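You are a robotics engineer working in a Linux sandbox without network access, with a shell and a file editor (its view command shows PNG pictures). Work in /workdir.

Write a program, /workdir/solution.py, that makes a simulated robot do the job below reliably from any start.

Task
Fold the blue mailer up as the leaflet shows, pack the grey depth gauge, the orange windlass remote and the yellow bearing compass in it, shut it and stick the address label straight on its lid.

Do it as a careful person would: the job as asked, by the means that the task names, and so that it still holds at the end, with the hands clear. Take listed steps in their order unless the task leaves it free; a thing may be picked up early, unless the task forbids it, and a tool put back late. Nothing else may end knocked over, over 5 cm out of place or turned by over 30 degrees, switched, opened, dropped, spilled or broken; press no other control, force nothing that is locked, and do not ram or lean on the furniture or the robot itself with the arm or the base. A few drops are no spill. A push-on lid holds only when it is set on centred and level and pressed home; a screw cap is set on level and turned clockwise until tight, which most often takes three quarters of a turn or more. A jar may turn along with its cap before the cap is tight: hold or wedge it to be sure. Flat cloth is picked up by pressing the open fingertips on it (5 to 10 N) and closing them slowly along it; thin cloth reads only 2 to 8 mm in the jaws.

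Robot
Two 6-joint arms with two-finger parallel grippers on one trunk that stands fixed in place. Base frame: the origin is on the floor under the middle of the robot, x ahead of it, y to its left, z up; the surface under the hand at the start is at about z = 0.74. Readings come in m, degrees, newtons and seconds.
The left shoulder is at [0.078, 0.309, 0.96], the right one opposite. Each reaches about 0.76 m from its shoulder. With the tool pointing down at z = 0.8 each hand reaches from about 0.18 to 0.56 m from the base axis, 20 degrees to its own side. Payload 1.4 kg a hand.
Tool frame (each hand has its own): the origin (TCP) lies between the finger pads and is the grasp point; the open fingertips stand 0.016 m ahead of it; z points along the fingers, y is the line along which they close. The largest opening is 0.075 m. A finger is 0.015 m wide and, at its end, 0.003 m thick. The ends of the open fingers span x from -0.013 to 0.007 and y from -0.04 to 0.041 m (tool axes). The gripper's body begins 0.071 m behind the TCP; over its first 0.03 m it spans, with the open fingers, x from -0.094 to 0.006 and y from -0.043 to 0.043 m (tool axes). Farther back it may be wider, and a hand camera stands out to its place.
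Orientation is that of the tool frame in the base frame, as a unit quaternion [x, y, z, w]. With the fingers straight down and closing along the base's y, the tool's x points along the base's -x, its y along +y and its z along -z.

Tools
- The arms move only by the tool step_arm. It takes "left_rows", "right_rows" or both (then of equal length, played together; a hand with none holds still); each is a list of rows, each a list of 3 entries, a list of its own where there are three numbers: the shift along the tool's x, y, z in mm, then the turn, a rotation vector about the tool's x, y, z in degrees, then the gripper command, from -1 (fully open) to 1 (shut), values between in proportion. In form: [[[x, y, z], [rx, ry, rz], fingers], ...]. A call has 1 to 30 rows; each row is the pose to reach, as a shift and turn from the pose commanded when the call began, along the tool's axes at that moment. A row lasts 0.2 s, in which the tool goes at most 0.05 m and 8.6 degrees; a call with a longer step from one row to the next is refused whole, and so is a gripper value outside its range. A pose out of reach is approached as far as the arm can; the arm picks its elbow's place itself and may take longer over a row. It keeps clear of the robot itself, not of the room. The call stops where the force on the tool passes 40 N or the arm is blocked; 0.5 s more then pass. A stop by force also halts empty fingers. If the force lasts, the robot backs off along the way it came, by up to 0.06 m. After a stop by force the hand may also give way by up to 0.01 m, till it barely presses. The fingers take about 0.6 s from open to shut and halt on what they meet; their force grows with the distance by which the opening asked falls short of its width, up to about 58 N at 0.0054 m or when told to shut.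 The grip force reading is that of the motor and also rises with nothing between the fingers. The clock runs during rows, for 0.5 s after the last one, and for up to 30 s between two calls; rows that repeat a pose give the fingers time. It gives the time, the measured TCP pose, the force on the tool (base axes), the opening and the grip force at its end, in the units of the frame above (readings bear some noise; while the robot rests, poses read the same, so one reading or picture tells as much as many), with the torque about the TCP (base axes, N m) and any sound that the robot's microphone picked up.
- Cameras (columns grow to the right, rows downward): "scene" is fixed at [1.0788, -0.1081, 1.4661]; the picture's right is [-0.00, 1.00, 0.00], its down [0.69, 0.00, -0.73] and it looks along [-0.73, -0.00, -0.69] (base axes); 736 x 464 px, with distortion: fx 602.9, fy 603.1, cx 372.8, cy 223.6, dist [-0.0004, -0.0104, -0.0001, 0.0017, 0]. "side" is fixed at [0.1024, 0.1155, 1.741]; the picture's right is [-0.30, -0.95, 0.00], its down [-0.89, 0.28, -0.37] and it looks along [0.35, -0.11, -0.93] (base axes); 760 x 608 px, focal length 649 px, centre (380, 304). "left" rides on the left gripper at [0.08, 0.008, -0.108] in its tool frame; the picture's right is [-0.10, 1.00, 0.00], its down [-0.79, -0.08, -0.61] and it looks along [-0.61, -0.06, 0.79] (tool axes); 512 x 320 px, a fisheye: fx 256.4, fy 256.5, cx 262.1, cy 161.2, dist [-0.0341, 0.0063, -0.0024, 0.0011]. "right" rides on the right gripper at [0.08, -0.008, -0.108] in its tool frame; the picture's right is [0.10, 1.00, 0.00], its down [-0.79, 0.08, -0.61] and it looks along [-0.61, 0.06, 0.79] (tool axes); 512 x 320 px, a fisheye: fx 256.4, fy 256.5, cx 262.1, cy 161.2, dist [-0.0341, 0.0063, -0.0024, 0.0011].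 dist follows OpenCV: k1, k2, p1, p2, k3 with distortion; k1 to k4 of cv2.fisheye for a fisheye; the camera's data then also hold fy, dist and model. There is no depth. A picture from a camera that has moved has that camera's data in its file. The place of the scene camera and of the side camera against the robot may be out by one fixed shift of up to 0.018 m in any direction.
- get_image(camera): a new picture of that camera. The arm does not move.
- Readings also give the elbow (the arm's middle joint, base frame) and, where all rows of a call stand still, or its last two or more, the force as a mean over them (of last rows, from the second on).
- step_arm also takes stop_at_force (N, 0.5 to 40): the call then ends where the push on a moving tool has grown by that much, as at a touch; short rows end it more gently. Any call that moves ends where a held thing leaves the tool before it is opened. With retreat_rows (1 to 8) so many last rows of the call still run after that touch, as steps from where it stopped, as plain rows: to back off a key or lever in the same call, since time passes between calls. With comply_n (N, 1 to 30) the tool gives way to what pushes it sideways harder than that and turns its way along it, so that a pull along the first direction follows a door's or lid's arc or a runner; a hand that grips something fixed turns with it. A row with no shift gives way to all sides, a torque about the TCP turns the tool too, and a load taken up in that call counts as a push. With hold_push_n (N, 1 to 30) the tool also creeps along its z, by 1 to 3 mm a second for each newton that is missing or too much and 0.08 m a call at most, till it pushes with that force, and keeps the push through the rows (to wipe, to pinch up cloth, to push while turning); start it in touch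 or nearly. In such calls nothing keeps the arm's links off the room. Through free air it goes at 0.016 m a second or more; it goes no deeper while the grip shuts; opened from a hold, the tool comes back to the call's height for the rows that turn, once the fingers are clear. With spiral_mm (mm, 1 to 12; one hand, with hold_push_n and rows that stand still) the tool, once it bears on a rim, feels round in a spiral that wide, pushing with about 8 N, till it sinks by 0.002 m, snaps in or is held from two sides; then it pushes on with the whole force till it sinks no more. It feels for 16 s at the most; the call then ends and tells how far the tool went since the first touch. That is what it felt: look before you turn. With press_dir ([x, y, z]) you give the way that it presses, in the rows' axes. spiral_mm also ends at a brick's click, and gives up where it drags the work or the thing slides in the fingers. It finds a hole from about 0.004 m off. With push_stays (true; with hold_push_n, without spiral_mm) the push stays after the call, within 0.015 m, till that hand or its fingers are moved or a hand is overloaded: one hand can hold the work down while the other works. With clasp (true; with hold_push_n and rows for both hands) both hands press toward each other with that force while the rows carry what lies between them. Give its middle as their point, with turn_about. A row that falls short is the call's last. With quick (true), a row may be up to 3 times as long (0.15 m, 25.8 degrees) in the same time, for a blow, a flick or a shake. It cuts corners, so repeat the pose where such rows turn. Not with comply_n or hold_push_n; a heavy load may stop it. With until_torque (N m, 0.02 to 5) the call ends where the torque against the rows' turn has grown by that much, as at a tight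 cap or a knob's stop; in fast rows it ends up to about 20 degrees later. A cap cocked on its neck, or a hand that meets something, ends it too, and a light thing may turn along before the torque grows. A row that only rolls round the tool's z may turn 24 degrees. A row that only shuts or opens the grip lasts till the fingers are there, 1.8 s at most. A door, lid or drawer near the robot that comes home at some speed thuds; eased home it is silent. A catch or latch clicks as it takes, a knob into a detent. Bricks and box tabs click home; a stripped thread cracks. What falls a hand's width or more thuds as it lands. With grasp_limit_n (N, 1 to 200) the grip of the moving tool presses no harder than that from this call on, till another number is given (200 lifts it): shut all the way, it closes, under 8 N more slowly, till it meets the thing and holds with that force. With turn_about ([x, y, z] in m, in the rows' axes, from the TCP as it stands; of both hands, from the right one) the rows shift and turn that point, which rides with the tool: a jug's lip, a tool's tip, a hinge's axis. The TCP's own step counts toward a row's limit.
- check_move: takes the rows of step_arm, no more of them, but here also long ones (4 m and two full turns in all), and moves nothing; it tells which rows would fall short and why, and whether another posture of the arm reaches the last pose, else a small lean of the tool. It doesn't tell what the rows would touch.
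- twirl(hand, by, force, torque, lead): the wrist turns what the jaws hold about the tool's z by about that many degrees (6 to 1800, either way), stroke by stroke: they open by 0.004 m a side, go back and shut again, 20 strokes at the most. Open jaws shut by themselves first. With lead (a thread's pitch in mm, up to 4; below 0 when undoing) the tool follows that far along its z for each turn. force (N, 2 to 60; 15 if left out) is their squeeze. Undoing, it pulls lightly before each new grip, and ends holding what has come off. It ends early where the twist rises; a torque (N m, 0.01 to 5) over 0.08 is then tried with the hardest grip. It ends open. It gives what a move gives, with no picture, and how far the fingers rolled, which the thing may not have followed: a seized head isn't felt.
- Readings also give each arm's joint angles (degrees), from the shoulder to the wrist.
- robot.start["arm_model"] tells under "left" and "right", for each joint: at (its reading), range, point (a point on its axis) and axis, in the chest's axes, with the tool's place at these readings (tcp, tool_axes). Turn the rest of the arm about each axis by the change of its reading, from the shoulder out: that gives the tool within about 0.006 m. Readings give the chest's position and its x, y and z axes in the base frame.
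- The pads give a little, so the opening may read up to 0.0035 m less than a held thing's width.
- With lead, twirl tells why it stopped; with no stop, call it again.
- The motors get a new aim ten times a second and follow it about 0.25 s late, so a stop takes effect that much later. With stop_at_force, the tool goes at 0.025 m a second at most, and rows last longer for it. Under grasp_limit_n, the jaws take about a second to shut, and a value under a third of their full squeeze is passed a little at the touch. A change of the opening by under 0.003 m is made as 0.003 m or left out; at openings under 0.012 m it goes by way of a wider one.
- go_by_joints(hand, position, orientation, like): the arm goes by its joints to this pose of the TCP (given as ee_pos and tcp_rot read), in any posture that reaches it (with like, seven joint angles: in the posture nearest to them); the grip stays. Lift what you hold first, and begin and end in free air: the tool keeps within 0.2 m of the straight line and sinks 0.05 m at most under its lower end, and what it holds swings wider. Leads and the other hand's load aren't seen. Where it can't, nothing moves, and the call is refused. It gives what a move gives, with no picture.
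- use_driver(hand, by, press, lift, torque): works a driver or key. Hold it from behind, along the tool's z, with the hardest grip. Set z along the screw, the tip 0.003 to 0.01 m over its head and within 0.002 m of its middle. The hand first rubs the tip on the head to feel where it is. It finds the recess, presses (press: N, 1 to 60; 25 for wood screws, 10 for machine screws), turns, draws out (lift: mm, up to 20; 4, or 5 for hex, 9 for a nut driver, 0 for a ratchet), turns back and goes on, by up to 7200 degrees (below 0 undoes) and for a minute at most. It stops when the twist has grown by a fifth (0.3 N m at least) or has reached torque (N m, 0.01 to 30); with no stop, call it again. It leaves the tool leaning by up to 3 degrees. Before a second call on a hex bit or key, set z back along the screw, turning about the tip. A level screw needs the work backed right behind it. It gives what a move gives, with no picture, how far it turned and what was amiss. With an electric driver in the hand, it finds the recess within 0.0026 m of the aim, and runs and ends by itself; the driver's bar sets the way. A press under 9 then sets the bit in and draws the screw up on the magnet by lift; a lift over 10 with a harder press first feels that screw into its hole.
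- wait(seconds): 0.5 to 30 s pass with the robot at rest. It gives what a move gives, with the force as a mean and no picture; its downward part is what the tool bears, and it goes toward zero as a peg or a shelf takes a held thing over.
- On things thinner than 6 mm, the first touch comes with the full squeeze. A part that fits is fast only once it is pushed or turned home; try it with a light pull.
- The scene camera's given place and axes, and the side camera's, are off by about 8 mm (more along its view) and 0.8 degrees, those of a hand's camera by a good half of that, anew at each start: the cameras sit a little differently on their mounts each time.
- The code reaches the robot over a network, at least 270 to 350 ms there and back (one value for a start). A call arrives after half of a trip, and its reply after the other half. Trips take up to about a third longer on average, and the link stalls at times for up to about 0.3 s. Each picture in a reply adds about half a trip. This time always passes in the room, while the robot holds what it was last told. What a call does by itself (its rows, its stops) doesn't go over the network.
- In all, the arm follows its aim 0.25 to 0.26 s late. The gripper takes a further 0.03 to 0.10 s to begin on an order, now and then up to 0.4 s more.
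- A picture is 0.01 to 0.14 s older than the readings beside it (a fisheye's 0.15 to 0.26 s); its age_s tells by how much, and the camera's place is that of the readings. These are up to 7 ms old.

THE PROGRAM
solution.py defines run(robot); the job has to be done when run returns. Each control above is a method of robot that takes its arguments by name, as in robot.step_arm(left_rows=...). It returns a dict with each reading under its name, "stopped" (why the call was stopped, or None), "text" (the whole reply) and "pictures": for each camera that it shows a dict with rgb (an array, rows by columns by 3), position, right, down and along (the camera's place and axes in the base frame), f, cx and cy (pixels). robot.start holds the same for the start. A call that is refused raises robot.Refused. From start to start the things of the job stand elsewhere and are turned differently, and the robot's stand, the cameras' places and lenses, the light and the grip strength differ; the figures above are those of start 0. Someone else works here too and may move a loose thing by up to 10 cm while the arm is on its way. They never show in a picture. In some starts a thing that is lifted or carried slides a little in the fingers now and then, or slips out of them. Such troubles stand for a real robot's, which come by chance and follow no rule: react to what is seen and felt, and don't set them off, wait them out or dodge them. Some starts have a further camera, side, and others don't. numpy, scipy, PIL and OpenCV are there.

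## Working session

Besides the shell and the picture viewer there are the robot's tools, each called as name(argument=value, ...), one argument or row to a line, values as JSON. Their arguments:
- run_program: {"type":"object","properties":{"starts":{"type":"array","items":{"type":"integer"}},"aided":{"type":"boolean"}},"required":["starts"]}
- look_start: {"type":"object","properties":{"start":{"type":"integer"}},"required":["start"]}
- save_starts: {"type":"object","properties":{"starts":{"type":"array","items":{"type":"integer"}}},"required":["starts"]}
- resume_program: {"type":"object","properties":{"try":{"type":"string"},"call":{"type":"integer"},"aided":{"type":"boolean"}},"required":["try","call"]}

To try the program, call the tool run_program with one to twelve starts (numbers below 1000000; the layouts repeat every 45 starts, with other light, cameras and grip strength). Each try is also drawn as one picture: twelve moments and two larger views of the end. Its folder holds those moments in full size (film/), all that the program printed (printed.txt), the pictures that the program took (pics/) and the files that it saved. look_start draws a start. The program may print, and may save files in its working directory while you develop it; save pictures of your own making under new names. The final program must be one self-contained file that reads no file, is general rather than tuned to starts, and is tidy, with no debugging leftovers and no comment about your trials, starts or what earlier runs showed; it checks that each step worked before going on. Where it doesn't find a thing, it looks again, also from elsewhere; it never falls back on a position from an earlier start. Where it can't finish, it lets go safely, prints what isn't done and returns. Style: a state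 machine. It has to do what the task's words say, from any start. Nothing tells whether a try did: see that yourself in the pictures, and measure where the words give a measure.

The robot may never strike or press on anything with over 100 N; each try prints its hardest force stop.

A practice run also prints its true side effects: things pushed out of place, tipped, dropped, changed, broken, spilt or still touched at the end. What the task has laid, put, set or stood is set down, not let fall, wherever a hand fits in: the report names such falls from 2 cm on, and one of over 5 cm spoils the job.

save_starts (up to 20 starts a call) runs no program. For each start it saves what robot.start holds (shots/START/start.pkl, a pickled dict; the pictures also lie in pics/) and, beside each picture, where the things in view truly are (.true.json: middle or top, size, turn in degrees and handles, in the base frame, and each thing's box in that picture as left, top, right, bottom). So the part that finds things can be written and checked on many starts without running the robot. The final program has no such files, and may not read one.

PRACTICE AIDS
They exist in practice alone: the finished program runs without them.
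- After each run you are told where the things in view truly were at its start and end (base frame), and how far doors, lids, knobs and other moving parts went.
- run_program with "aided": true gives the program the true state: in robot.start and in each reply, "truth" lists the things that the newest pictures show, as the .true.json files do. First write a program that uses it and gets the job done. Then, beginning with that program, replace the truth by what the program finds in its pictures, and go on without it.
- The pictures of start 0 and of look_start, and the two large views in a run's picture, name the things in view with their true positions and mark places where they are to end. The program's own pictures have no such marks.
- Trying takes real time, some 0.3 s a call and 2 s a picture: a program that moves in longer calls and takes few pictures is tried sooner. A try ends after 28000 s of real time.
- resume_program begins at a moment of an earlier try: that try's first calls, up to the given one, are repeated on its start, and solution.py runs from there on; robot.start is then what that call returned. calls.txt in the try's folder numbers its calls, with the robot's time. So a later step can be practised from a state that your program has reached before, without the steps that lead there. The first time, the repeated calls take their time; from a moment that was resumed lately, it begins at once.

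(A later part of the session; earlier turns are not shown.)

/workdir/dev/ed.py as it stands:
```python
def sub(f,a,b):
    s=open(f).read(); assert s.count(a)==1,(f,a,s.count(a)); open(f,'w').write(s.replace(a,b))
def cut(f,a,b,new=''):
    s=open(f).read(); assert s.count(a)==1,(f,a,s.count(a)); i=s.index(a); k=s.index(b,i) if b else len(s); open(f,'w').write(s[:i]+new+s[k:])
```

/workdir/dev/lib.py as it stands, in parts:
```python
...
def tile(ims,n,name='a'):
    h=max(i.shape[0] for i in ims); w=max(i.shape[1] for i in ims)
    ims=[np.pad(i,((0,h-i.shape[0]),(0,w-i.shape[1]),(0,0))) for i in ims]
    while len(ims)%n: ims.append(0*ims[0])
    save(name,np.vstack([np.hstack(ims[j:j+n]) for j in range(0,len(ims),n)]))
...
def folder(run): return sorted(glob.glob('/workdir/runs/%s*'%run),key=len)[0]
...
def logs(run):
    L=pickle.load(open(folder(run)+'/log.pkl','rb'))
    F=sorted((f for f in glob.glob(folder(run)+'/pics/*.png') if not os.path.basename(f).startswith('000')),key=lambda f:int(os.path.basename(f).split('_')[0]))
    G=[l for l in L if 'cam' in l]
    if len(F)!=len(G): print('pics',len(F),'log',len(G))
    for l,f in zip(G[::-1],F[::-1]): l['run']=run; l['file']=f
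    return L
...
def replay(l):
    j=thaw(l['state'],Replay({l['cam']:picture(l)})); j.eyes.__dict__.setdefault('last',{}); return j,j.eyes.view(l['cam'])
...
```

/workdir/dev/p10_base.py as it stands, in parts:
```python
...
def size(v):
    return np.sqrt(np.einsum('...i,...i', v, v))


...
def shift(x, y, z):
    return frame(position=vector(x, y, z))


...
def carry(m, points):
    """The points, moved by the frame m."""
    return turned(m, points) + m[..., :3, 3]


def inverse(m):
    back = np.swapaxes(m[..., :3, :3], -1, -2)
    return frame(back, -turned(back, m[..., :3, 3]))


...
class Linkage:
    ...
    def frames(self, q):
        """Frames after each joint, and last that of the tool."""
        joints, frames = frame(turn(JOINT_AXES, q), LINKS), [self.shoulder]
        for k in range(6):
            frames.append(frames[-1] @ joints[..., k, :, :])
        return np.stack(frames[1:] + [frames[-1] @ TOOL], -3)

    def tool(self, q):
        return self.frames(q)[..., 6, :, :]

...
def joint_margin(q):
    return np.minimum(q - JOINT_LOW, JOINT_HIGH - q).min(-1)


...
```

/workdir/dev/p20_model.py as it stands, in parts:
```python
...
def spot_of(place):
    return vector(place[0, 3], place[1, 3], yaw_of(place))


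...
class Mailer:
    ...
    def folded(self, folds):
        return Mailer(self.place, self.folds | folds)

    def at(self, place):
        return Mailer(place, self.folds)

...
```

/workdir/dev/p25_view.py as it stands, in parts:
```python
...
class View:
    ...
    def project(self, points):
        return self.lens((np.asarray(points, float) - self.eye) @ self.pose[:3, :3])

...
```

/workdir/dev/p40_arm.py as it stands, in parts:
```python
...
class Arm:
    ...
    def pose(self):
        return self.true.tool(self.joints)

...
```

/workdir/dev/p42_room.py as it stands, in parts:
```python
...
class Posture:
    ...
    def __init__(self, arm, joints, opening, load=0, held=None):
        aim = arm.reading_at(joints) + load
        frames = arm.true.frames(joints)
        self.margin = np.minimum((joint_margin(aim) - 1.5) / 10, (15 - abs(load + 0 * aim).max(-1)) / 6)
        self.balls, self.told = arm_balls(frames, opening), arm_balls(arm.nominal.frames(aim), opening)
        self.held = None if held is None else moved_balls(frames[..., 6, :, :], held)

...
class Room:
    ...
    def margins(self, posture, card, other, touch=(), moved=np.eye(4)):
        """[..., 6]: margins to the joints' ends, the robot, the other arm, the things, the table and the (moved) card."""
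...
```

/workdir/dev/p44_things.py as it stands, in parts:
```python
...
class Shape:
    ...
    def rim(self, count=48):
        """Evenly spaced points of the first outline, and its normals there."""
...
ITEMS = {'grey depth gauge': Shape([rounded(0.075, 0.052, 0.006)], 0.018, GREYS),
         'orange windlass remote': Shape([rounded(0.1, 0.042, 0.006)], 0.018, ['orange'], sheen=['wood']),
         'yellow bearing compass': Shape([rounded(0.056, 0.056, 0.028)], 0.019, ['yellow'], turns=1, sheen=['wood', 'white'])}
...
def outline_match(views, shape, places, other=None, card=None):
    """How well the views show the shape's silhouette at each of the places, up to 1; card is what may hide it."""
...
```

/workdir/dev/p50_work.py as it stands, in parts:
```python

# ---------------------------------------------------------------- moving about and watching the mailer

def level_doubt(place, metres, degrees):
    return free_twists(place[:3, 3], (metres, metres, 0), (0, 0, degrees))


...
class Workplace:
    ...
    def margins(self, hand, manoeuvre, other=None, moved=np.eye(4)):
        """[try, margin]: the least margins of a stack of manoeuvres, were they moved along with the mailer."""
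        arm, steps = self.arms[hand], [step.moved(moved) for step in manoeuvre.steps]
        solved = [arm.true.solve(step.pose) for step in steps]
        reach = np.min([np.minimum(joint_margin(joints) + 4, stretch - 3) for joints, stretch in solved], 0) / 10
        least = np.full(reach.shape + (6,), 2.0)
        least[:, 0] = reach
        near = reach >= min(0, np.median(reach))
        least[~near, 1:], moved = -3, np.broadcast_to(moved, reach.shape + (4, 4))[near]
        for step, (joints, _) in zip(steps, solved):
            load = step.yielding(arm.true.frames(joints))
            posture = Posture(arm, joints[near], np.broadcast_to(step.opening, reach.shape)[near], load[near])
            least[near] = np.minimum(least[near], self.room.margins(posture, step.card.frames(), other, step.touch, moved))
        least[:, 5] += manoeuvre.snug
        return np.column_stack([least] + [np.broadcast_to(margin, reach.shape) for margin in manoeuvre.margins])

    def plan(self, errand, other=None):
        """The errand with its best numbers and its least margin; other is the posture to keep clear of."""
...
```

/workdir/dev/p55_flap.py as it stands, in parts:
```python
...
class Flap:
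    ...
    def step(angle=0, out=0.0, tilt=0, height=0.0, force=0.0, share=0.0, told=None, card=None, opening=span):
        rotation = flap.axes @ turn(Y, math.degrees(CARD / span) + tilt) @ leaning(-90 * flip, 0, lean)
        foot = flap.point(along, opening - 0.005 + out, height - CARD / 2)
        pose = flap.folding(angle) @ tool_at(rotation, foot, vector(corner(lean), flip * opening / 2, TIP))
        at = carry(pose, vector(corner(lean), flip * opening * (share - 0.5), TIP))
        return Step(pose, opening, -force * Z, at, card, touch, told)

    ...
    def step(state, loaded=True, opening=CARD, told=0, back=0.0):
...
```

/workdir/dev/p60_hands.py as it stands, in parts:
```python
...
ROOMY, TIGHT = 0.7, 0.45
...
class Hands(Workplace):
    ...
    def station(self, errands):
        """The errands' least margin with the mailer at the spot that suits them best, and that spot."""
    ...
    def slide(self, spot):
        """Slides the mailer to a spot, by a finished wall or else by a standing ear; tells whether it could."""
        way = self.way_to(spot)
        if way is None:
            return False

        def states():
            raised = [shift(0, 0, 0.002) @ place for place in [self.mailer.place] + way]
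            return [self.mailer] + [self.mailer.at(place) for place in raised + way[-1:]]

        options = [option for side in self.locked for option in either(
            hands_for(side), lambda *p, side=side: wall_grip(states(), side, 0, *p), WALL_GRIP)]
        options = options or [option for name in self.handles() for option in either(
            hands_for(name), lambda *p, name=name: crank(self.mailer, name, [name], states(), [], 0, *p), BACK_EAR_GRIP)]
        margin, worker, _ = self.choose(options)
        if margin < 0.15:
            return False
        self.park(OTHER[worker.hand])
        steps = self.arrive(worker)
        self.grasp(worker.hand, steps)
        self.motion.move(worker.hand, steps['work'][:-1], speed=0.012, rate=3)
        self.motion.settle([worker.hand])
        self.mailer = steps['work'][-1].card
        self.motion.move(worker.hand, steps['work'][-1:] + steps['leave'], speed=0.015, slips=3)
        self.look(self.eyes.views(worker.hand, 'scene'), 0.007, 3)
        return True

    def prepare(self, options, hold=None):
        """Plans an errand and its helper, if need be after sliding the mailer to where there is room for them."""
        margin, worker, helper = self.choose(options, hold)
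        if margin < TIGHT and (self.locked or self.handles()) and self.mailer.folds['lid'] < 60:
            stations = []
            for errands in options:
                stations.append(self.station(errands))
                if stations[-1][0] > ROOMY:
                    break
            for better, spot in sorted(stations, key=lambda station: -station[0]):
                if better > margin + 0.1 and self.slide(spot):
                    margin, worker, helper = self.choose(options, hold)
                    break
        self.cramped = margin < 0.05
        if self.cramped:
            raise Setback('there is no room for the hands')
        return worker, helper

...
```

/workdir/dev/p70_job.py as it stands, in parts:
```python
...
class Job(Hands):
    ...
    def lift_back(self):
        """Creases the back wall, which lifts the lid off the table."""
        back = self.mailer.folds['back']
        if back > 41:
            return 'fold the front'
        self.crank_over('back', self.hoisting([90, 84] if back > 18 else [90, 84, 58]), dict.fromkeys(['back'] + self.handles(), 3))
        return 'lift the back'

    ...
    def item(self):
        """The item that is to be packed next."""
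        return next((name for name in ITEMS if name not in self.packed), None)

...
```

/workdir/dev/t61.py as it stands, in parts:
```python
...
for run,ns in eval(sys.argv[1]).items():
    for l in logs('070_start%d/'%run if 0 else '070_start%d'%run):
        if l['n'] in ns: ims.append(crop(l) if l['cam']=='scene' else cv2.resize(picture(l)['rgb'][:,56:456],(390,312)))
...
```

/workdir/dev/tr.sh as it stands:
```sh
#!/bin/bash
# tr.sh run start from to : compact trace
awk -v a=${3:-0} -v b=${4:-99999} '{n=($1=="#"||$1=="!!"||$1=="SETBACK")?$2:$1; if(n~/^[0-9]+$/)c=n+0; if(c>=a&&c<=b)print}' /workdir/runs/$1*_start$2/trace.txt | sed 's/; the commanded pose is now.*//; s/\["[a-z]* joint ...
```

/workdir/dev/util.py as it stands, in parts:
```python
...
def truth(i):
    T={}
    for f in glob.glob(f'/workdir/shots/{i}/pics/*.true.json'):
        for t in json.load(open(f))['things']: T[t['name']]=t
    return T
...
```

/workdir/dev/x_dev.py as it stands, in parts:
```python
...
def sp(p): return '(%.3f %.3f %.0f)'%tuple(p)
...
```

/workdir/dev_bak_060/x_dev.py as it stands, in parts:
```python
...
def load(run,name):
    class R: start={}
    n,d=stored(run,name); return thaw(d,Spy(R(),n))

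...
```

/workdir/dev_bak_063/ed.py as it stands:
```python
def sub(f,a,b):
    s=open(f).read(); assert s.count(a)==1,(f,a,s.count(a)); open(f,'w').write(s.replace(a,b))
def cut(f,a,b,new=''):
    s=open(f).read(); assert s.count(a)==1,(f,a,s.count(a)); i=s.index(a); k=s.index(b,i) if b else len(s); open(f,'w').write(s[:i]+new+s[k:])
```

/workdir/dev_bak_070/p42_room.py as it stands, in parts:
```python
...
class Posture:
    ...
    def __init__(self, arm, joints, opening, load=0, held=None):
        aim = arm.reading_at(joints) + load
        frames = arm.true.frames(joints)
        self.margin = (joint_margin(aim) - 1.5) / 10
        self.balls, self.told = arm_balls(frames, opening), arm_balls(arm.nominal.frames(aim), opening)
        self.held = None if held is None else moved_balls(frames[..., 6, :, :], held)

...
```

```bash
cd /workdir/dev; export OMP_NUM_THREADS=1 OPENBLAS_NUM_THREADS=1; python3 - <<'EOF'
from ed import *
sub('p42_room.py',"        self.margin = np.minimum((joint_margin(aim) - 1.5) / 10, (15 - abs(load + 0 * aim).max(-1)) / 6)\n","        self.margin = (joint_margin(aim) - 1.5) / 10\n")
sub('p50_work.py',"""            least[near] = np.minimum(least[near], self.room.margins(posture, step.card.frames(), other, step.touch, moved))
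""","""            least[near] = np.minimum(least[near], self.room.margins(posture, step.card.frames(), other, step.touch, moved))
            if load.any():
                lag = size(arm.true.tool(joints + load)[..., :3, 3] - step.pose[..., :3, 3])
                least[:, 0] = np.minimum(least[:, 0], (MOST_LAG - lag) / 0.035)
""")
sub('p50_work.py',"def level_doubt(place","MOST_LAG = 0.145  # an arm that gives way farther than this under a load counts as blocked\n\n\ndef level_doubt(place")
sub('p50_work.py',"watching the mailer\n\nMOST","watching the mailer\n\nMOST")
EOF
head -12 p50_work.py; W=170 ./tr.sh 070 13 225 420 | cut -c1-170 | head -60
```

```text
# ---------------------------------------------------------------- moving about and watching the mailer

MOST_LAG = 0.145  # an arm that gives way farther than this under a load counts as blocked


def level_doubt(place, metres, degrees):
    return free_twists(place[:3, 3], (metres, metres, 0), (0, 0, degrees))


def merit(margins, liking):
 229 look ls q0.81 (0.434 -0.216 20) | 
 !! 232 row 4 (left hand): the arm was blocked (hand on something outside)
 SETBACK 232 row 4 (left hand): the arm was blocked (hand on something outside)
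 239 look ls q0.79 (0.435 -0.214 20) | 
 241 look ls q0.80 (0.435 -0.214 20) | 
# 241 lift the back t491 cpu47 | Linner=18 LbkE=87 bk=26 RbkE=88 Rinner=17
 choose 0.7 r [0.102, 0.046, 22.597, 0.677] [0.7 2. 2. 1.9 0.9 0.7 0.7 2.2] help 1.7 [-0.02, 0.02, -80.32, -40.0, 0.04] 4s
 247 look ls q0.77 (0.436 -0.215 20) | 
 !! 253 row 5 (left hand): the arm was blocked (hand on something outside)
 SETBACK 253 row 5 (left hand): the arm was blocked (hand on something outside)
 260 look rs q0.78 (0.435 -0.213 20) | 
 262 look ls q0.79 (0.436 -0.215 20) | 
# 262 lift the back t526 cpu52 | Linner=18 LbkE=87 bk=26 RbkE=88 Rinner=17
 choose 0.6 r [0.102, 0.046, 22.131, 1.0] [0.6 2. 2. 1.9 0.8 0.6 0.7 2.2] help 1.6 [-0.03, 0.07, -49.7, -31.21, 0.05] 4s
 269 look ls q0.76 (0.436 -0.216 20) | 
 281 look rs q0.77 (0.436 -0.215 20) | 
 288 grasp r 2.2
 291 held bk=84.1 l op 48.2 lag 7.5 F [ 0. -1. 15.] r op 2.2 lag 4.0 F [4. 0. 2.]
 295 look rs q0.83 (0.436 -0.216 20) bk=41 | 
# 295 lift the back t589 cpu57 | Linner=18 LbkE=87 bk=41 RbkE=88 Rinner=17
# 295 fold the front t589 cpu57 | Linner=18 LbkE=87 bk=41 RbkE=88 Rinner=17
 choose 0.9 r [0.081, -0.478, -0.224, 31.495] 1s
 302 look rs q0.81 (0.437 -0.217 20) | 
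 310 held fr=31.3 r op 63.7 lag 1.9 F [-2. -1. 18.]
 313 look rs q0.84 (0.435 -0.215 20) fr=15 | 
# 313 fold the front t634 cpu59 | fr=13 Linner=18 LbkE=87 bk=41 RbkE=88 Rinner=17
 choose 0.9 r [-0.056, 0.949, 5.504, 31.0] 1s
 317 look rs q0.80 (0.436 -0.215 20) | 
 327 held fr=45.7 r op 61.9 lag 2.0 F [-1. -1. 17.]
 330 look rs q0.83 (0.435 -0.215 20) fr=22 | 
# 330 fold the front t670 cpu60 | fr=23 Linner=18 LbkE=87 bk=41 RbkE=88 Rinner=17
 choose 0.6 l [0.027, 0.022, -103.227, -23.466, -38.681, -122.567, -32.075, -27.732] [4.9 1.1 2. 1.9 1.9 1. 0.8 2. ] help 0.6 [0.04, -0.01, 14.6, -8.59, 0.04] 24s
 334 look rs q0.84 (0.436 -0.216 20) | 
 345 look ls q0.82 (0.437 -0.215 20) | 
 364 held fr=147.0 LfrE=-27.9 RfrE=-27.9 l op 0.0 lag 4.5 F [-7. -3. 9.] r op 40.7 lag 3.7 F [ 1. -1. 21.]
 368 look ls q0.85 (0.437 -0.216 20) fr=86 LfrE=-13? RfrE=-13? | 
 370 look lsl q0.82 (0.436 -0.215 20) fr=87 LfrE=-13 RfrE=-14? | 
 373 look lslr q0.80 (0.436 -0.215 20) fr=87 LfrE=-13 RfrE=-15 | 
# 373 fold the front t773 cpu92 | LfrE=-13 fr=88 Linner=18 LbkE=87 RfrE=-13 bk=41 RbkE=88 Rinner=17
# 373 fold the ears t773 cpu92 | LfrE=-13 fr=88 Linner=18 LbkE=87 RfrE=-13 bk=41 RbkE=88 Rinner=17
 choose 1.6 r [-0.102, 0.04, -82.962, 0.028] help 1.7 [-0.01, 0.15, -84.25, -40.0, 0.06] 3s
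 377 look ls q0.73 (0.437 -0.215 20) | 
 385 look rs q0.79 (0.436 -0.216 20) | 
 388 grasp r 2.5
 391 held RfrE=146.8 l op 61.6 lag 6.8 F [-1. -0. 16.] r op 2.5 lag 0.8 F [ 1. 0. -1.]
 395 look rs q0.71 (0.436 -0.216 20) RfrE=86? | RfrE 85/87
 397 look rsr q0.73 (0.437 -0.215 20) RfrE=86 | 
# 397 fold the ears t835 cpu98 | LfrE=-13 fr=87 Linner=18 LbkE=87 RfrE=87 bk=41 RbkE=88 Rinner=17
 choose 0.3 r [-0.11, 0.037, 124.1, -0.0] [1.2 2. 2. 1.9 2. 0.5 0.5 1.8] help 0.3 [0.04, 0.15, -154.42, -40.0, 0.04] 15s
 station 0.9 (0.361 -0.134 -31) l 2s
 choose 1.6 r [0.094, 0.041, 5.258, 0.714] 2s
 404 look rs q0.77 (0.437 -0.214 20) | 
 408 grasp r 2.5
 SETBACK 415 the mailer is not where it was fold_ears/crank_over/begin/prepare/slide/slide/look/look
 SETBACK 420 the mailer is not where it was recover/look/look
```

```bash
cd /workdir/runs; for s in 0 1 2 4 6 7 8 9 10 11 12 13; do echo -n "$s: "; grep -E "held bk" 070_start$s/trace.txt | awk '{printf "%s ",$3}'; grep -E "^# .*(fold the front|hoist)" 070_start$s/trace.txt | sed -E 's/.* (bk=[0-9]+).*/\1/' | uniq | tr '\n' ' '; grep -c "slide True" 070_start$s/trace.txt; done
```

```text
0: bk=55.8 bk=87.5 bk=44 bk=43 bk=42 3
1: bk=53.6 bk=89.4 bk=45 bk=44 bk=36 bk=37 3
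2: bk=57.3 bk=89.4 bk=44 bk=43 bk=42 bk=41 3
4: bk=48.7 bk=77.6 bk=89.4 bk=45 bk=43 4
6: bk=54.3 bk=88.3 bk=44 bk=43 bk=42 bk=46 bk=45 11
7: bk=54.5 bk=86.6 bk=43 bk=42 2
8: bk=56.5 bk=82.7 bk=40 bk=39 bk=38 7
9: bk=56.8 bk=83.9 bk=42 bk=40 4
10: bk=49.1 bk=89.7 bk=45 bk=44 bk=43 2
11: bk=56.2 bk=88.3 bk=44 bk=43 8
12: bk=57.4 bk=88.3 bk=44 bk=43 bk=42 5
13: bk=56.4 bk=84.1 bk=41 0
```

```bash
cd /workdir/dev; export OMP_NUM_THREADS=1 OPENBLAS_NUM_THREADS=1; python3 - <<'EOF'
from ed import *
f='p60_hands.py'
sub(f,"""            raised = [shift(0, 0, 0.002) @ place for place in [self.mailer.place] + way]
            return [self.mailer] + [self.mailer.at(place) for place in raised + way[-1:]]
""","""            back = self.mailer.folds['back']
            led = self.mailer.folded({'back': back + 6 * (20 < back < 70)})
            raised = [led.at(shift(0, 0, 0.002) @ place) for place in [self.mailer.place] + way]
            return [self.mailer] + raised + [self.mailer.at(way[-1])]
""")
sub(f,"""        \"\"\"Slides the mailer to a spot, by a finished wall or else by a standing ear; tells whether it could.\"\"\"
""","""        \"\"\"Slides the mailer to a spot, by a finished wall or else by a standing ear; tells whether it could.

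        A back wall that is half up is held a little higher on the way: were it bent back, the lid would tip the blank over.
        \"\"\"
""")
sub(f,"""            stations = []
            for errands in options:
                stations.append(self.station(errands))
                if stations[-1][0] > ROOMY:
                    break
""","""            stations = []
            for errands in 3 * options:
                stations.append(self.station(errands))
                if max(stations, key=lambda station: station[0])[0] > (ROOMY if len(stations) < len(options) else TIGHT):
                    break
""")
EOF
W=200 ./tr.sh 070 11 560 2000 | grep -vE "look|choose" | cut -c1-170 | head -70
```

```text
 !! 569 None 'heard: click, click']
# 574 lock the walls t1189 cpu149 | Rinner=99 Rtop=80 Linner=98 Ltop=81 fr=88
# 574 fetch an item t1189 cpu149 | Rinner=99 Rtop=80 Linner=98 Ltop=81 fr=88
 577 sight gauge True 0.91 (0.694 0.277 92) [0.694, 0.277, 0.758] yaw -89 tilt 0
 582 sight gauge True 0.70 (0.664 0.311 92) [0.665, 0.309, 0.758] yaw -89 tilt 0
 SETBACK 582 the grey depth gauge is not where it was fetch_item/approach
# 591 fetch an item t1231 cpu152 | Rinner=99 Rtop=80 Linner=98 Ltop=81
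 593 sight gauge True 0.89 (0.664 0.310 91) [0.665, 0.309, 0.758] yaw -89 tilt 0
 600 sight gauge True 0.65 (0.663 0.308 89) [0.665, 0.309, 0.758] yaw -89 tilt 0
# 604 fetch an item t1256 cpu155 | Rinner=99 Rtop=80 Linner=98 Ltop=81
 606 sight gauge True 0.86 (0.679 0.306 82) [0.679, 0.308, 0.758] yaw -98 tilt 0
 station 0.4 (0.362 -0.073 -6) l 2s
 station -7.1 (0.438 -0.030 -9) r 1s
 616 grasp l 9.0
 slide True (0.362 -0.073 -6) -> (0.362 -0.073 -7)
 628 sight gauge False 0.38 [0.679, 0.308, 0.758] yaw -98 tilt 0
 SETBACK 628 the grey depth gauge is not where it was fetch_item/approach
# 637 fetch an item t1323 cpu167 | Rinner=99 Rtop=80 Linner=98 Ltop=82
 641 sight gauge True 0.93 (0.679 0.304 81) [0.679, 0.308, 0.758] yaw -98 tilt 0
 station 0.5 (0.374 -0.048 1) l 2s
 station -7.0 (0.412 -0.055 -7) r 1s
 652 grasp l 9.0
 slide True (0.374 -0.048 1) -> (0.375 -0.046 1)
 665 sight gauge False 0.38 [0.679, 0.308, 0.758] yaw -98 tilt 0
 SETBACK 665 the grey depth gauge is not where it was fetch_item/approach
# 674 fetch an item t1396 cpu178 | Rinner=99 Rtop=80 Linner=97 Ltop=82
 678 sight gauge True 0.93 (0.678 0.305 81) [0.679, 0.308, 0.758] yaw -98 tilt 0
 station 0.6 (0.368 0.020 10) l 1s
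 station -7.0 (0.290 0.100 -18) r 1s
 688 grasp l 9.0
 slide True (0.368 0.020 10) -> (0.368 0.019 10)
 698 sight gauge True 0.46 (0.679 0.309 88) [0.679, 0.308, 0.758] yaw -98 tilt 0
 704 grasp l 0.3
 SETBACK 704 the fingers hold nothing fetch_item/grasp/grasp
# 714 fetch an item t1479 cpu188 | Rinner=99 Rtop=80 Linner=97 Ltop=82
 717 sight gauge True 0.67 (0.689 0.307 84) [0.692, 0.311, 0.758] yaw -95 tilt 0
 722 sight gauge True 0.44 (0.690 0.312 86) [0.692, 0.311, 0.758] yaw -95 tilt 0
# 727 fetch an item t1511 cpu190 | Rinner=99 Rtop=80 Linner=97 Ltop=82
 729 sight gauge False 0.39 [0.686, 0.312, 0.758] yaw -99 tilt 0
 733 sight gauge True 0.55 (0.686 0.313 80) [0.686, 0.312, 0.758] yaw -99 tilt 0
 station 0.5 (0.356 0.048 -17) l 2s
 station -7.7 (0.392 0.086 21) r 1s
 741 grasp l 9.3
 slide True (0.356 0.048 -17) -> (0.356 0.050 -16)
 SETBACK 748 there is no room for the hands fetch_item/prepare
# 756 fetch an item t1564 cpu202 | Rinner=99 Rtop=80 Linner=97 Ltop=82
 758 sight gauge True 0.76 (0.684 0.312 81) [0.686, 0.312, 0.758] yaw -99 tilt 0
 765 sight gauge True 0.84 (0.685 0.312 81) [0.686, 0.312, 0.758] yaw -99 tilt 0
# 770 fetch an item t1592 cpu204 | Rinner=99 Rtop=80 Linner=97 Ltop=82
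 772 sight gauge True 0.84 (0.673 0.313 71) [0.674, 0.316, 0.758] yaw -108 tilt 0
 station 0.7 (0.374 -0.033 7) l 2s
 784 grasp l 9.3
 slide True (0.374 -0.033 7) -> (0.376 -0.033 6)
 795 sight gauge False 0.34 [0.674, 0.316, 0.758] yaw -108 tilt 0
 SETBACK 795 the grey depth gauge is not where it was fetch_item/approach
# 804 fetch an item t1656 cpu214 | Rinner=99 Rtop=80 Linner=97 Ltop=82
 808 sight gauge True 0.84 (0.673 0.314 71) [0.674, 0.316, 0.758] yaw -108 tilt 0
 station 0.8 (0.369 -0.011 1) l 2s
 817 grasp l 9.0
 slide True (0.369 -0.011 1) -> (0.371 -0.012 1)
 829 sight gauge False 0.42 [0.674, 0.316, 0.758] yaw -108 tilt 0
 SETBACK 829 the grey depth gauge is not where it was fetch_item/approach
```

```bash
cd /workdir/dev; export OMP_NUM_THREADS=1 OPENBLAS_NUM_THREADS=1; cat > t69.py <<'EOF'
from lib import *
TH=pickle.load(open('things.pkl','rb'))
R=[]
for i in range(45):
    T=truth(i); B=TH[i][0]
    R.append((T['grey depth gauge']['centre'][0],i,sp(spot_of(B)),' '.join('%s(%.3f %.3f %4.0f)'%(n.split()[-1][0],*T[n]['centre'][:2],T[n]['yaw']) for n in ITEMS)))
for r in sorted(R)[::-1]: print(*r[1:])
EOF
python3 t69.py
```

```text
11 (0.610 0.272 4) g(0.694 0.277  -89) r(0.605 0.270  -82) c(0.520 0.264  -86)
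4 (0.600 0.237 -2) g(0.686 0.235  -95) r(0.596 0.238  -88) c(0.511 0.241  -92)
36 (0.597 0.127 -7) g(0.683 0.116 -100) r(0.593 0.127  -93) c(0.509 0.138  -97)
44 (0.598 0.341 -1) g(0.682 0.341  -93) r(0.592 0.341  -86) c(0.507 0.342  -90)
33 (0.586 0.124 1) g(0.671 0.128  -92) r(0.581 0.126  -85) c(0.496 0.124  -89)
17 (0.582 0.114 -4) g(0.665 0.111  -97) r(0.575 0.117  -90) c(0.490 0.122  -94)
13 (0.577 0.117 -1) g(0.661 0.117  -94) r(0.571 0.118  -87) c(0.486 0.120  -91)
12 (0.545 0.179 -2) g(0.633 0.177  -94) r(0.543 0.179  -87) c(0.458 0.181  -91)
32 (0.541 0.285 -2) g(0.629 0.280  -95) r(0.540 0.284  -88) c(0.455 0.288  -92)
14 (0.544 0.274 -4) g(0.628 0.269  -97) r(0.538 0.275  -90) c(0.454 0.281  -94)
30 (0.537 0.178 -2) g(0.624 0.174  -95) r(0.534 0.178  -88) c(0.449 0.181  -92)
1 (0.537 0.231 -2) g(0.622 0.229  -95) r(0.532 0.233  -88) c(0.447 0.236  -92)
26 (0.534 0.280 -5) g(0.621 0.272  -98) r(0.531 0.280  -91) c(0.447 0.287  -95)
5 (0.534 0.319 -7) g(0.619 0.311  -99) r(0.529 0.321  -92) c(0.445 0.330  -96)
10 (0.530 0.236 -0) g(0.614 0.238  -93) r(0.524 0.238  -86) c(0.439 0.238  -90)
7 (0.525 0.267 -10) g(0.613 0.251 -104) r(0.524 0.268  -97) c(0.441 0.284 -101)
37 (0.522 0.272 -2) g(0.605 0.271  -95) r(0.515 0.273  -88) c(0.430 0.276  -92)
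20 (0.505 0.168 -3) g(0.589 0.168  -95) r(0.499 0.171  -88) c(0.414 0.174  -92)
27 (0.490 0.113 -3) g(0.576 0.108  -96) r(0.486 0.114  -89) c(0.402 0.119  -93)
28 (0.486 0.184 1) g(0.575 0.184  -92) r(0.485 0.183  -85) c(0.400 0.182  -89)
38 (0.490 0.237 -1) g(0.573 0.239  -94) r(0.483 0.239  -87) c(0.398 0.240  -91)
0 (0.489 0.167 -8) g(0.573 0.156 -101) r(0.484 0.169  -94) c(0.400 0.181  -98)
29 (0.485 0.170 -5) g(0.568 0.165  -97) r(0.478 0.172  -90) c(0.394 0.178  -94)
41 (0.478 0.127 -5) g(0.562 0.122  -97) r(0.473 0.129  -90) c(0.388 0.135  -94)
9 (0.475 0.218 -5) g(0.559 0.212  -98) r(0.469 0.219  -91) c(0.384 0.226  -95)
3 (0.468 0.272 -5) g(0.557 0.264  -98) r(0.467 0.272  -91) c(0.382 0.280  -95)
23 (0.451 0.173 -2) g(0.536 0.171  -95) r(0.446 0.174  -88) c(0.361 0.176  -92)
8 (0.452 0.322 -6) g(0.536 0.314  -99) r(0.446 0.323  -92) c(0.362 0.332  -96)
16 (0.450 0.331 -3) g(0.535 0.328  -96) r(0.445 0.333  -89) c(0.360 0.337  -93)
2 (0.450 0.189 -0) g(0.534 0.190  -93) r(0.444 0.190  -86) c(0.359 0.190  -90)
18 (0.448 0.233 2) g(0.532 0.238  -91) r(0.443 0.234  -84) c(0.358 0.231  -88)
42 (0.445 0.287 -1) g(0.530 0.286  -95) r(0.440 0.289  -88) c(0.355 0.291  -92)
19 (0.445 0.164 -11) g(0.529 0.148 -104) r(0.441 0.166  -97) c(0.358 0.182 -101)
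43 (0.446 0.156 -13) g(0.528 0.139 -106) r(0.440 0.159  -99) c(0.357 0.178 -103)
25 (0.437 0.111 -6) g(0.524 0.101  -99) r(0.435 0.110  -92) c(0.350 0.119  -96)
40 (0.434 0.166 -3) g(0.519 0.164  -95) r(0.429 0.168  -88) c(0.344 0.171  -92)
22 (0.431 0.269 -10) g(0.514 0.256 -103) r(0.426 0.271  -96) c(0.342 0.285 -100)
6 (0.430 0.316 -11) g(0.514 0.300 -104) r(0.426 0.318  -97) c(0.343 0.334 -101)
24 (0.426 0.131 -1) g(0.513 0.130  -94) r(0.423 0.131  -87) c(0.338 0.132  -91)
21 (0.425 0.274 -9) g(0.511 0.260 -102) r(0.422 0.274  -95) c(0.338 0.288  -99)
39 (0.421 0.130 -4) g(0.509 0.122  -98) r(0.419 0.129  -91) c(0.334 0.136  -95)
34 (0.415 0.130 -1) g(0.497 0.129  -94) r(0.407 0.130  -87) c(0.322 0.131  -91)
31 (0.545 0.130 6) g(0.461 0.121   93) r(0.551 0.130  100) c(0.635 0.139   96)
35 (0.509 0.180 -3) g(0.421 0.185   85) r(0.511 0.182   92) c(0.596 0.179   88)
15 (0.492 0.189 -1) g(0.408 0.190   85) r(0.498 0.188   92) c(0.583 0.186   89)
```

View /workdir/shots/11/pics/000_scene.png

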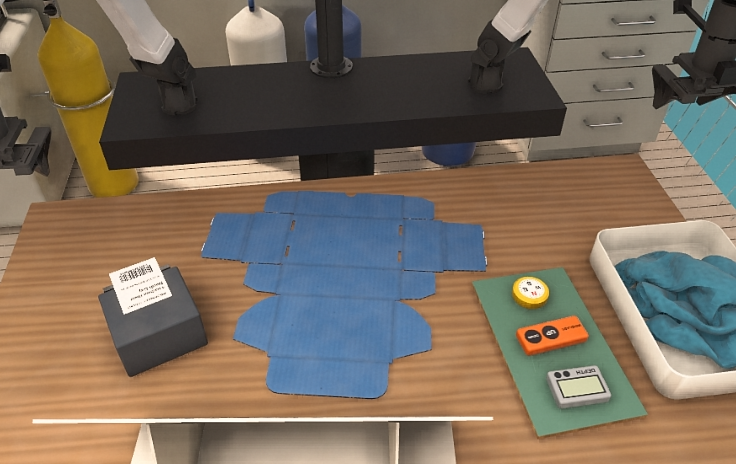

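```bash
cd /workdir/runs; for s in 0 1 4 7 8 9 10 12; do echo "== $s"; awk '/fetch an item/{f=1} /fold the lid flaps/{f=0} f' 070_start$s/trace.txt | grep -vE "look|^#|station|heard" | sed -E 's/\] yaw/]/; s/ tilt 0//; s/^ +//' | cut -c1-135 | head -24; done
```

```text
== 0
556 sight gauge True 0.94 (0.570 0.162 79) [0.573, 0.156, 0.758] -101
choose 0.9 l [-0.002, -37.232, 0.972, -16.984, -0.001]  0s
choose 0.9 l [-0.01, -31.586, 0.487, -16.918, -0.12, 11.71, -154.089]  1s
561 sight gauge True 0.66 (0.568 0.161 80) [0.573, 0.156, 0.758] -101
566 grasp l 57.0
575 grip True 0.33 [0.9 0.9] 0.8 expected [ 0.378 -0.005  0.839] -0 [0.379, -0.005, 0.848] -169 tilt 12
582 sight gauge True 0.59 (0.383 -0.004 10) [0.382, -0.005, 0.752] -172
584 sight remote True 0.84 (0.480 0.174 86) [0.484, 0.169, 0.758] -94
choose 0.9 l [0.02, -8.039, -0.986, -0.666, 0.009]  0s
choose 0.8 l [-0.02, -18.974, 0.87, -0.054, 0.394, 5.153, -110.33]  1s
591 sight remote True 0.74 (0.478 0.172 86) [0.484, 0.169, 0.758] -94
596 grasp l 41.6
608 grip True 0.35 [1.3 0.4] 1.0 expected [ 0.374 -0.057  0.835] -0 [0.373, -0.059, 0.843] 179 tilt 1
615 sight remote True 0.60 (0.377 -0.061 -4) [0.379, -0.062, 0.752] 177
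617 sight compass True 0.63 (0.393 0.185 0) [0.4, 0.181, 0.758] -98
choose 0.9 l [0.0, -29.364, -0.112, 178.222, 0.001]  0s
choose 0.8 l [0.0, -43.235, 0.095, 11.527, 0.063, -8.866, -20.092]  1s
623 sight compass True 0.55 (0.401 0.184 0) [0.4, 0.181, 0.758] -98
627 grasp l 54.8
634 grip True 0.53 [-0.1  1. ] 0.0 expected [ 0.373 -0.112  0.838] -20 [0.37, -0.108, 0.845] -129 tilt 9
641 sight compass True 0.61 (0.373 -0.119 -20) [0.372, -0.116, 0.752] -130
== 1
561 sight gauge True 0.63 (0.623 0.226 82) [0.622, 0.23, 0.758] -95
choose 0.9 l [-0.015, -45.0, 0.909, -25.78, -0.007]  0s
choose 0.3 l [-0.002, -45.0, 0.621, -19.049, -3.064, 8.318, -180.0] [0.3 2.  2.  0.3 1.9 0.3 1.9] 2s
choose 1.2 l [-0.042, 0.022, -13.667, -0.274]  2s
567 grasp l 9.0
slide True (0.371 0.015 -1) -> (0.370 0.018 -1)
choose 0.4 l [0.013, -45.0, 0.911, -19.75, -2.845, 8.635, -27.681] [0.4 2.  2.  0.4 1.9 0.4 1.8] 2s
580 sight gauge True 0.52 (0.625 0.220 84) [0.622, 0.23, 0.758] -95
586 grasp l 52.5
595 grip True 0.46 [15.1  0.5] 0.7 expected [0.378 0.067 0.837] -1 [0.378, 0.071, 0.85] -177 tilt 15
602 sight gauge True 0.54 (0.374 0.066 -3) [0.365, 0.071, 0.752] -180
604 sight remote True 0.88 (0.535 0.230 91) [0.532, 0.233, 0.758] -88
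choose 0.9 l [0.02, -20.441, 0.457, -1.049, -0.003]  0s
choose 0.9 l [-0.017, -24.869, 0.721, -5.031, 0.026, 0.798, -31.492]  1s
610 sight remote True 0.75 (0.535 0.229 91) [0.532, 0.233, 0.758] -88
616 grasp l 42.0
625 grip True 0.46 [-4.3  0.7] 1.0 expected [0.372 0.016 0.832] -1 [0.368, 0.02, 0.846] -178
632 sight remote True 0.72 (0.379 0.016 -0) [0.376, 0.022, 0.752] -179
634 sight compass True 0.92 (0.451 0.232 0) [0.447, 0.237, 0.758] -92
choose 0.9 l [0.0, -17.142, 0.512, 54.503, 0.04]  0s
choose 0.7 l [0.0, -42.588, 1.0, -5.433, -0.9, -8.24, -18.015]  1s
639 sight compass True 0.56 (0.449 0.232 0) [0.447, 0.237, 0.758] -92
642 grasp l 55.0
653 grip True 0.44 [-0.3 -0.6] -0.0 expected [ 0.373 -0.038  0.837] -19 [0.372, -0.032, 0.845] -107 tilt 9
== 4
610 sight gauge True 0.65 (0.690 0.233 86) [0.686, 0.235, 0.758] -95
choose -0.5 l [-0.015, -45.0, 0.275, -32.0, -8.0] [-0.1  2.   2.  -0.5  2.   2.   0.6] 0s
617 sight gauge True 0.71 (0.667 0.199 82) [0.663, 0.199, 0.758] -97
SETBACK 617 the grey depth gauge is not where it was fetch_item/approach
628 sight gauge True 0.83 (0.667 0.200 84) [0.663, 0.199, 0.758] -97
choose -0.3 l [0.009, -45.0, 0.228, -29.337, -6.565] [-0.3  2.   2.  -0.3  2.   2.   0.9] 1s
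635 sight gauge True 0.64 (0.667 0.196 83) [0.663, 0.199, 0.758] -97
642 sight gauge True 0.80 (0.667 0.183 82) [0.661, 0.185, 0.758] -98
choose -0.3 l [0.007, -45.0, 1.0, -29.381, -6.967] [-0.3  2.   2.  -0.3  2.   2.   0.9] 1s
649 sight gauge False 0.40  [0.661, 0.185, 0.758] -98
SETBACK 649 the grey depth gauge is not where it was fetch_item/approach
660 sight gauge True 0.79 (0.666 0.187 82) [0.661, 0.185, 0.758] -98
choose -0.5 l [-0.013, 23.873, 0.485, 30.565, -5.496] [-0.4  2.   2.  -0.5  2.   2.   0.8] 1s
666 sight gauge True 0.66 (0.665 0.183 82) [0.661, 0.185, 0.758] -98
673 sight gauge True 0.75 (0.659 0.184 88) [0.655, 0.186, 0.758] -95
choose -0.3 l [0.01, -31.007, -0.208, 28.244, -6.836] [ 0.1  2.   2.  -0.3  2.   2.   1.1] 1s
680 sight gauge True 0.57 (0.659 0.184 84) [0.655, 0.186, 0.758] -95
687 sight gauge True 0.73 (0.659 0.184 86) [0.655, 0.184, 0.758] -95
choose -0.3 l [-0.011, 22.525, 1.0, 26.671, -5.01] [-0.3  2.   2.  -0.3  2.   2.   1.2] 1s
693 sight gauge True 0.65 (0.659 0.183 85) [0.655, 0.184, 0.758] -95
699 sight gauge True 0.82 (0.669 0.159 95) [0.658, 0.163, 0.758] -86
choose 0.0 l [-0.002, -39.063, -0.896, 18.172, -8.0] [0.1 2.  2.  0.  0.  2.  2. ] 1s
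choose 0.0 l [-0.015, -41.131, -0.96, 18.774, -8.0, -5.116, 79.043] [0.1 2.  2.  0.  0.  0.  1.9] 2s
SETBACK 699 there is no room for the hands fetch_item/prepare
== 7
575 sight gauge True 0.94 (0.599 0.245 75) [0.613, 0.251, 0.758] -104
choose 0.9 l [0.013, -45.0, 0.586, -9.375, 0.014]  0s
choose 0.9 l [-0.007, -33.712, 0.11, -12.079, -0.132, 12.0, -177.363]  1s
581 sight gauge True 0.76 (0.602 0.245 77) [0.613, 0.251, 0.758] -104
587 grasp l 54.4
593 grip True 0.65 [-0.8  1. ] 0.6 expected [0.376 0.057 0.838] 1 [0.386, 0.059, 0.846] -170 tilt 12
600 sight gauge True 0.60 (0.387 0.054 6) [0.391, 0.061, 0.752] -171
602 sight remote True 0.83 (0.512 0.261 84) [0.524, 0.268, 0.758] -97
choose 0.9 l [-0.008, -27.205, 0.761, -0.014, 0.0]  0s
choose 0.9 l [-0.006, -31.497, 0.8, 0.219, 0.011, -0.077, -128.191]  1s
606 sight remote True 0.75 (0.513 0.264 82) [0.524, 0.268, 0.758] -97
610 grasp l 41.2
620 grip True 0.55 [3. 1.] 1.0 expected [0.372 0.005 0.833] 2 [0.381, 0.009, 0.841] -178
627 sight remote True 0.74 (0.372 0.001 1) [0.384, 0.009, 0.752] -178
629 sight compass True 0.85 (0.431 0.279 0) [0.441, 0.284, 0.758] -101
choose 0.9 l [0.0, -28.999, 0.676, 42.958, -0.004]  0s
choose 0.8 l [0.0, -42.977, 0.893, 4.384, -0.324, -8.68, -22.038]  1s
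633 sight compass True 0.81 (0.431 0.279 0) [0.441, 0.284, 0.758] -101
636 grasp l 54.6
647 grip True 0.37 [0.2 0.5] -0.0 expected [ 0.373 -0.048  0.838] -20 [0.382, -0.041, 0.846] -125 tilt 9
654 sight compass True 0.72 (0.372 -0.054 -20) [0.384, -0.045, 0.752] -125
== 8
581 sight gauge True 0.78 (0.527 0.319 82) [0.536, 0.314, 0.758] -99
choose 0.9 l [0.002, -29.688, 0.591, 0.015, -0.004]  0s
choose 0.9 l [-0.015, -26.897, 0.284, 2.107, 0.028, 11.09, -26.969]  1s
587 sight gauge True 0.82 (0.497 0.318 83) [0.505, 0.315, 0.758] -97
SETBACK 587 the grey depth gauge is not where it was fetch_item/approach
598 sight gauge True 0.81 (0.498 0.317 83) [0.505, 0.315, 0.758] -97
choose 0.9 l [0.015, -21.496, 0.261, -25.03, 0.033]  0s
choose 0.2 l [0.015, -38.42, 0.829, -22.647, 2.204, 6.623, -62.704] [4.9 2.  2.  0.2 2.  0.2 1.6] 2s
choose 1.3 r [-0.042, 0.022, -9.059, -0.186]  4s
609 grasp r 9.0
slide True (0.357 -0.090 22) -> (0.355 -0.090 21)
choose 0.1 l [0.015, -37.386, 0.398, -22.816, -2.019, 6.328, -171.819] [2.9 1.9 2.  0.1 2.  0.1 1.6] 2s
618 sight gauge True 0.62 (0.496 0.318 81) [0.505, 0.315, 0.758] -97
621 grasp l 55.4
631 grip True 0.41 [-13.    0.6] 0.9 expected [ 0.346 -0.037  0.836] 22 [0.349, -0.044, 0.841] -152 tilt 7
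638 sight gauge True 0.86 (0.355 -0.039 27) [0.36, -0.04, 0.752] -152
640 sight remote True 0.84 (0.436 0.326 84) [0.442, 0.323, 0.758] -96
choose 0.9 l [-0.01, -27.186, 0.996, -0.238, 0.014]  0s
choose 0.9 l [-0.015, -26.856, 0.389, 0.308, 0.007, 0.285, -113.709]  1s
645 sight remote True 0.70 (0.434 0.327 84) [0.442, 0.323, 0.758] -96
648 grasp l 41.8
660 grip True 0.53 [ 6.2 -0.2] 0.4 expected [ 0.359 -0.086  0.834] 22 [0.363, -0.09, 0.843] -159 tilt 1
667 sight remote True 0.57 (0.360 -0.098 16) [0.365, -0.098, 0.752] -161
669 sight compass True 0.94 (0.355 0.335 0) [0.362, 0.332, 0.758] -96
== 9
1020 sight gauge True 0.93 (0.563 0.212 83) [0.559, 0.212, 0.758] -98
choose 0.9 l [-0.002, -29.75, 0.267, -8.805, -0.077]  0s
choose 0.8 l [-0.006, -30.982, 1.0, -8.513, -0.215, 11.484, -114.244]  1s
1024 sight gauge True 0.79 (0.563 0.211 82) [0.559, 0.212, 0.758] -98
1030 grasp l 54.5
1041 grip True 0.67 [ 1.3 -0.1] 0.9 expected [0.379 0.046 0.838] -1 [0.373, 0.045, 0.847] 180 tilt 12
1048 sight gauge True 0.59 (0.389 0.044 -5) [0.377, 0.047, 0.752] 179
1050 sight remote True 0.78 (0.474 0.217 89) [0.469, 0.219, 0.758] -91
choose 0.9 l [-0.005, -13.503, 1.0, 1.396, -0.001]  0s
choose 0.6 l [-0.016, -20.119, 0.614, 1.187, 1.682, -3.861, -59.466] [0.8 2.  2.  0.7 2.  0.6 4.1] 2s
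1054 sight remote True 0.79 (0.474 0.220 89) [0.469, 0.219, 0.758] -91
1058 grasp l 41.5
1068 grip True 0.53 [-3.4  0.1] 1.0 expected [ 0.371 -0.007  0.832] -1 [0.364, -0.005, 0.843] 178 tilt 2
1075 sight remote True 0.75 (0.372 -0.006 -3) [0.366, -0.003, 0.752] 178
1077 sight compass True 0.78 (0.390 0.225 0) [0.384, 0.226, 0.758] -95
choose 0.9 l [0.0, -30.011, 1.0, -6.886, 0.0]  0s
choose 0.5 l [0.0, -27.139, -0.395, 180.0, 0.214, -6.944, 94.811] [3.6 2.  2.  0.9 2.  0.5 2.4] 2s
1083 sight compass True 0.89 (0.391 0.225 0) [0.384, 0.226, 0.758] -95
1086 grasp l 54.8
!! 1087 stopped in row 4 (left hand): the held thing left the tool; the commanded pose is now the measured one ["left joints allow a tu
SETBACK 1087 stopped in row 4 (left hand): the held thing left the tool; the commanded pose is now the measured one fetch_item/move/pla
1099 sight compass True 0.81 (0.376 0.230 0) [0.37, 0.234, 0.758] -96
choose 0.9 l [0.0, -28.069, 0.696, -32.717, -0.001]  0s
choose 0.8 r [0.0, -42.288, -0.413, -130.865, 0.517, 8.26, 159.673]  2s
== 10
524 sight gauge True 0.89 (0.615 0.238 88) [0.614, 0.238, 0.758] -93
choose 0.9 l [0.005, -45.0, 0.318, -22.896, -0.028]  0s
choose 0.8 l [-0.009, -37.909, 1.0, -23.75, -0.164, 12.0, -66.416]  1s
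527 sight gauge True 0.50 (0.589 0.273 87) [0.587, 0.272, 0.758] -93
SETBACK 527 the grey depth gauge is not where it was fetch_item/approach
541 sight gauge True 0.92 (0.590 0.271 86) [0.587, 0.272, 0.758] -93
choose 0.9 l [0.014, -39.698, 0.03, -9.582, -0.005]  0s
choose 0.8 l [0.002, -34.689, 0.039, -9.746, 0.13, 11.52, -177.254]  1s
545 sight gauge True 0.60 (0.589 0.275 88) [0.587, 0.272, 0.758] -93
548 grasp l 54.4
555 grip True 0.70 [ 2.8 -0.7] 0.3 expected [0.376 0.054 0.839] 1 [0.37, 0.047, 0.847] -171 tilt 12
562 sight gauge True 0.58 (0.380 0.052 7) [0.374, 0.052, 0.752] -172
564 sight remote True 0.73 (0.525 0.237 94) [0.524, 0.238, 0.758] -86
choose 0.9 l [0.02, -8.132, -0.402, -1.522, -0.0]  0s
choose 0.9 l [-0.013, -24.805, 0.937, -5.862, 0.007, 0.133, -95.688]  1s
568 sight remote True 0.73 (0.525 0.240 95) [0.524, 0.238, 0.758] -86
571 grasp l 42.6
579 grip True 0.35 [6.4 0.7] 1.0 expected [0.37  0.002 0.833] 1 [0.367, 0.001, 0.843] -175
586 sight remote True 0.54 (0.374 0.003 5) [0.369, 0.0, 0.752] -176
588 sight compass True 0.67 (0.441 0.237 0) [0.439, 0.238, 0.758] -90
choose 0.9 l [0.0, -27.731, -0.473, -173.072, 0.001]  0s
choose 0.7 l [0.0, -43.419, -0.863, -169.155, 0.379, 8.116, 157.623]  1s
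594 sight compass True 0.53 (0.440 0.239 0) [0.439, 0.238, 0.758] -90
599 grasp l 54.6
== 12
638 sight gauge True 0.66 (0.633 0.178 83) [0.633, 0.177, 0.758] -94
choose 0.2 l [-0.0, -45.0, 1.0, -26.931, -3.628] [0.3 2.  2.  0.2 2.  2.  1.2] 1s
646 sight gauge True 0.55 (0.631 0.186 85) [0.633, 0.177, 0.758] -94
653 sight gauge True 0.49 (0.615 0.183 67) [0.621, 0.181, 0.758] -103
choose 0.9 l [-0.013, -45.0, 0.417, -14.215, -0.0]  0s
choose 0.8 l [-0.01, -37.948, 0.115, -15.482, -0.536, 11.912, -156.894]  1s
659 sight gauge True 0.72 (0.620 0.185 76) [0.621, 0.181, 0.758] -103
!! 662 None ["left hand out of reach, approached as far as the arm can: row 1 (row 1: the arm can't take that pose from this posture; s
SETBACK 662 the arm fell short of a pose fetch_item/approach/settle/play
675 sight gauge True 0.92 (0.617 0.180 76) [0.621, 0.181, 0.758] -103
choose 0.9 l [-0.012, -45.0, 0.926, -23.314, -0.032]  0s
choose 0.4 l [-0.0, -44.89, 0.755, -17.824, -2.539, 8.837, -159.93] [0.4 2.  2.  0.4 1.9 0.4 2. ] 2s
choose 1.2 r [-0.042, 0.022, -14.91, -0.919]  2s
685 grasp r 9.0
slide True (0.370 -0.077 1) -> (0.370 -0.077 0)
choose 0.4 l [0.01, -44.291, 0.603, -17.442, -2.917, 8.438, -51.569] [0.4 2.  2.  0.4 1.9 0.4 2. ] 2s
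698 sight gauge True 0.56 (0.620 0.187 76) [0.621, 0.181, 0.758] -103
704 grasp l 53.4
715 grip True 0.56 [-5.3  1. ] -1.0 expected [ 0.38  -0.025  0.839] -0 [0.376, -0.031, 0.846] -174 tilt 15
722 sight gauge True 0.79 (0.386 -0.031 4) [0.391, -0.031, 0.752] -175
724 sight remote True 0.83 (0.540 0.178 92) [0.543, 0.179, 0.758] -87
choose 0.9 l [0.016, -15.246, 0.458, -3.654, -0.012]  0s
choose 0.9 l [-0.019, -21.478, 0.538, -10.056, -0.172, -0.826, -126.372]  1s
729 sight remote True 0.77 (0.539 0.184 93) [0.543, 0.179, 0.758] -87
```

```bash
cd /workdir/dev; export OMP_NUM_THREADS=1 OPENBLAS_NUM_THREADS=1; cat > t70.py <<'EOF'
from lib import *
ims=[]
for s in (0,1,7,8,9,10,12):
    run='070_start%d'%s; L={l['n']:l for l in logs(run)}
    for line in open(folder(run)+'/trace.txt'):
        w=line.split()
        if len(w)>2 and w[1]=='grip':
            n=int(w[0]); l=L[n-1]; j,v=replay(l)
            if j.item is None or l['cam']=='scene': continue
            sh=ITEMS[j.item]; e=j.arms[j.carrier].pose@inverse(j.grip)
            xs=np.arange(-0.024,0.025,0.004)
            m=[outline_match([v],sh,(e@shift(x,0,0))[None])[0] for x in xs]
            t=[t for t in l['truth'] if t['name']==j.item]
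            print(s,j.item.split()[-1][:3],' '.join('%3.0f'%(100*x) for x in m),w[3:6])
            im=cv2.resize(v.rgb,None,fx=1,fy=1); p,_=sh.rim()
            for z in(0,sh.height):
                for a in v.project(carry(e,p+z*Z)): cv2.circle(im,tuple(int(x) for x in a.round()),1,(255,0,255),-1)
            ims.append(im[60:,100:420])
tile(ims[:20],5)
EOF
python3 t70.py
```

```text
Traceback (most recent call last):
  File "/workdir/dev/t70.py", line 8, in <module>
    n=int(w[0]); l=L[n-1]; j,v=replay(l)
                   ~^^^^^
KeyError: 607
```

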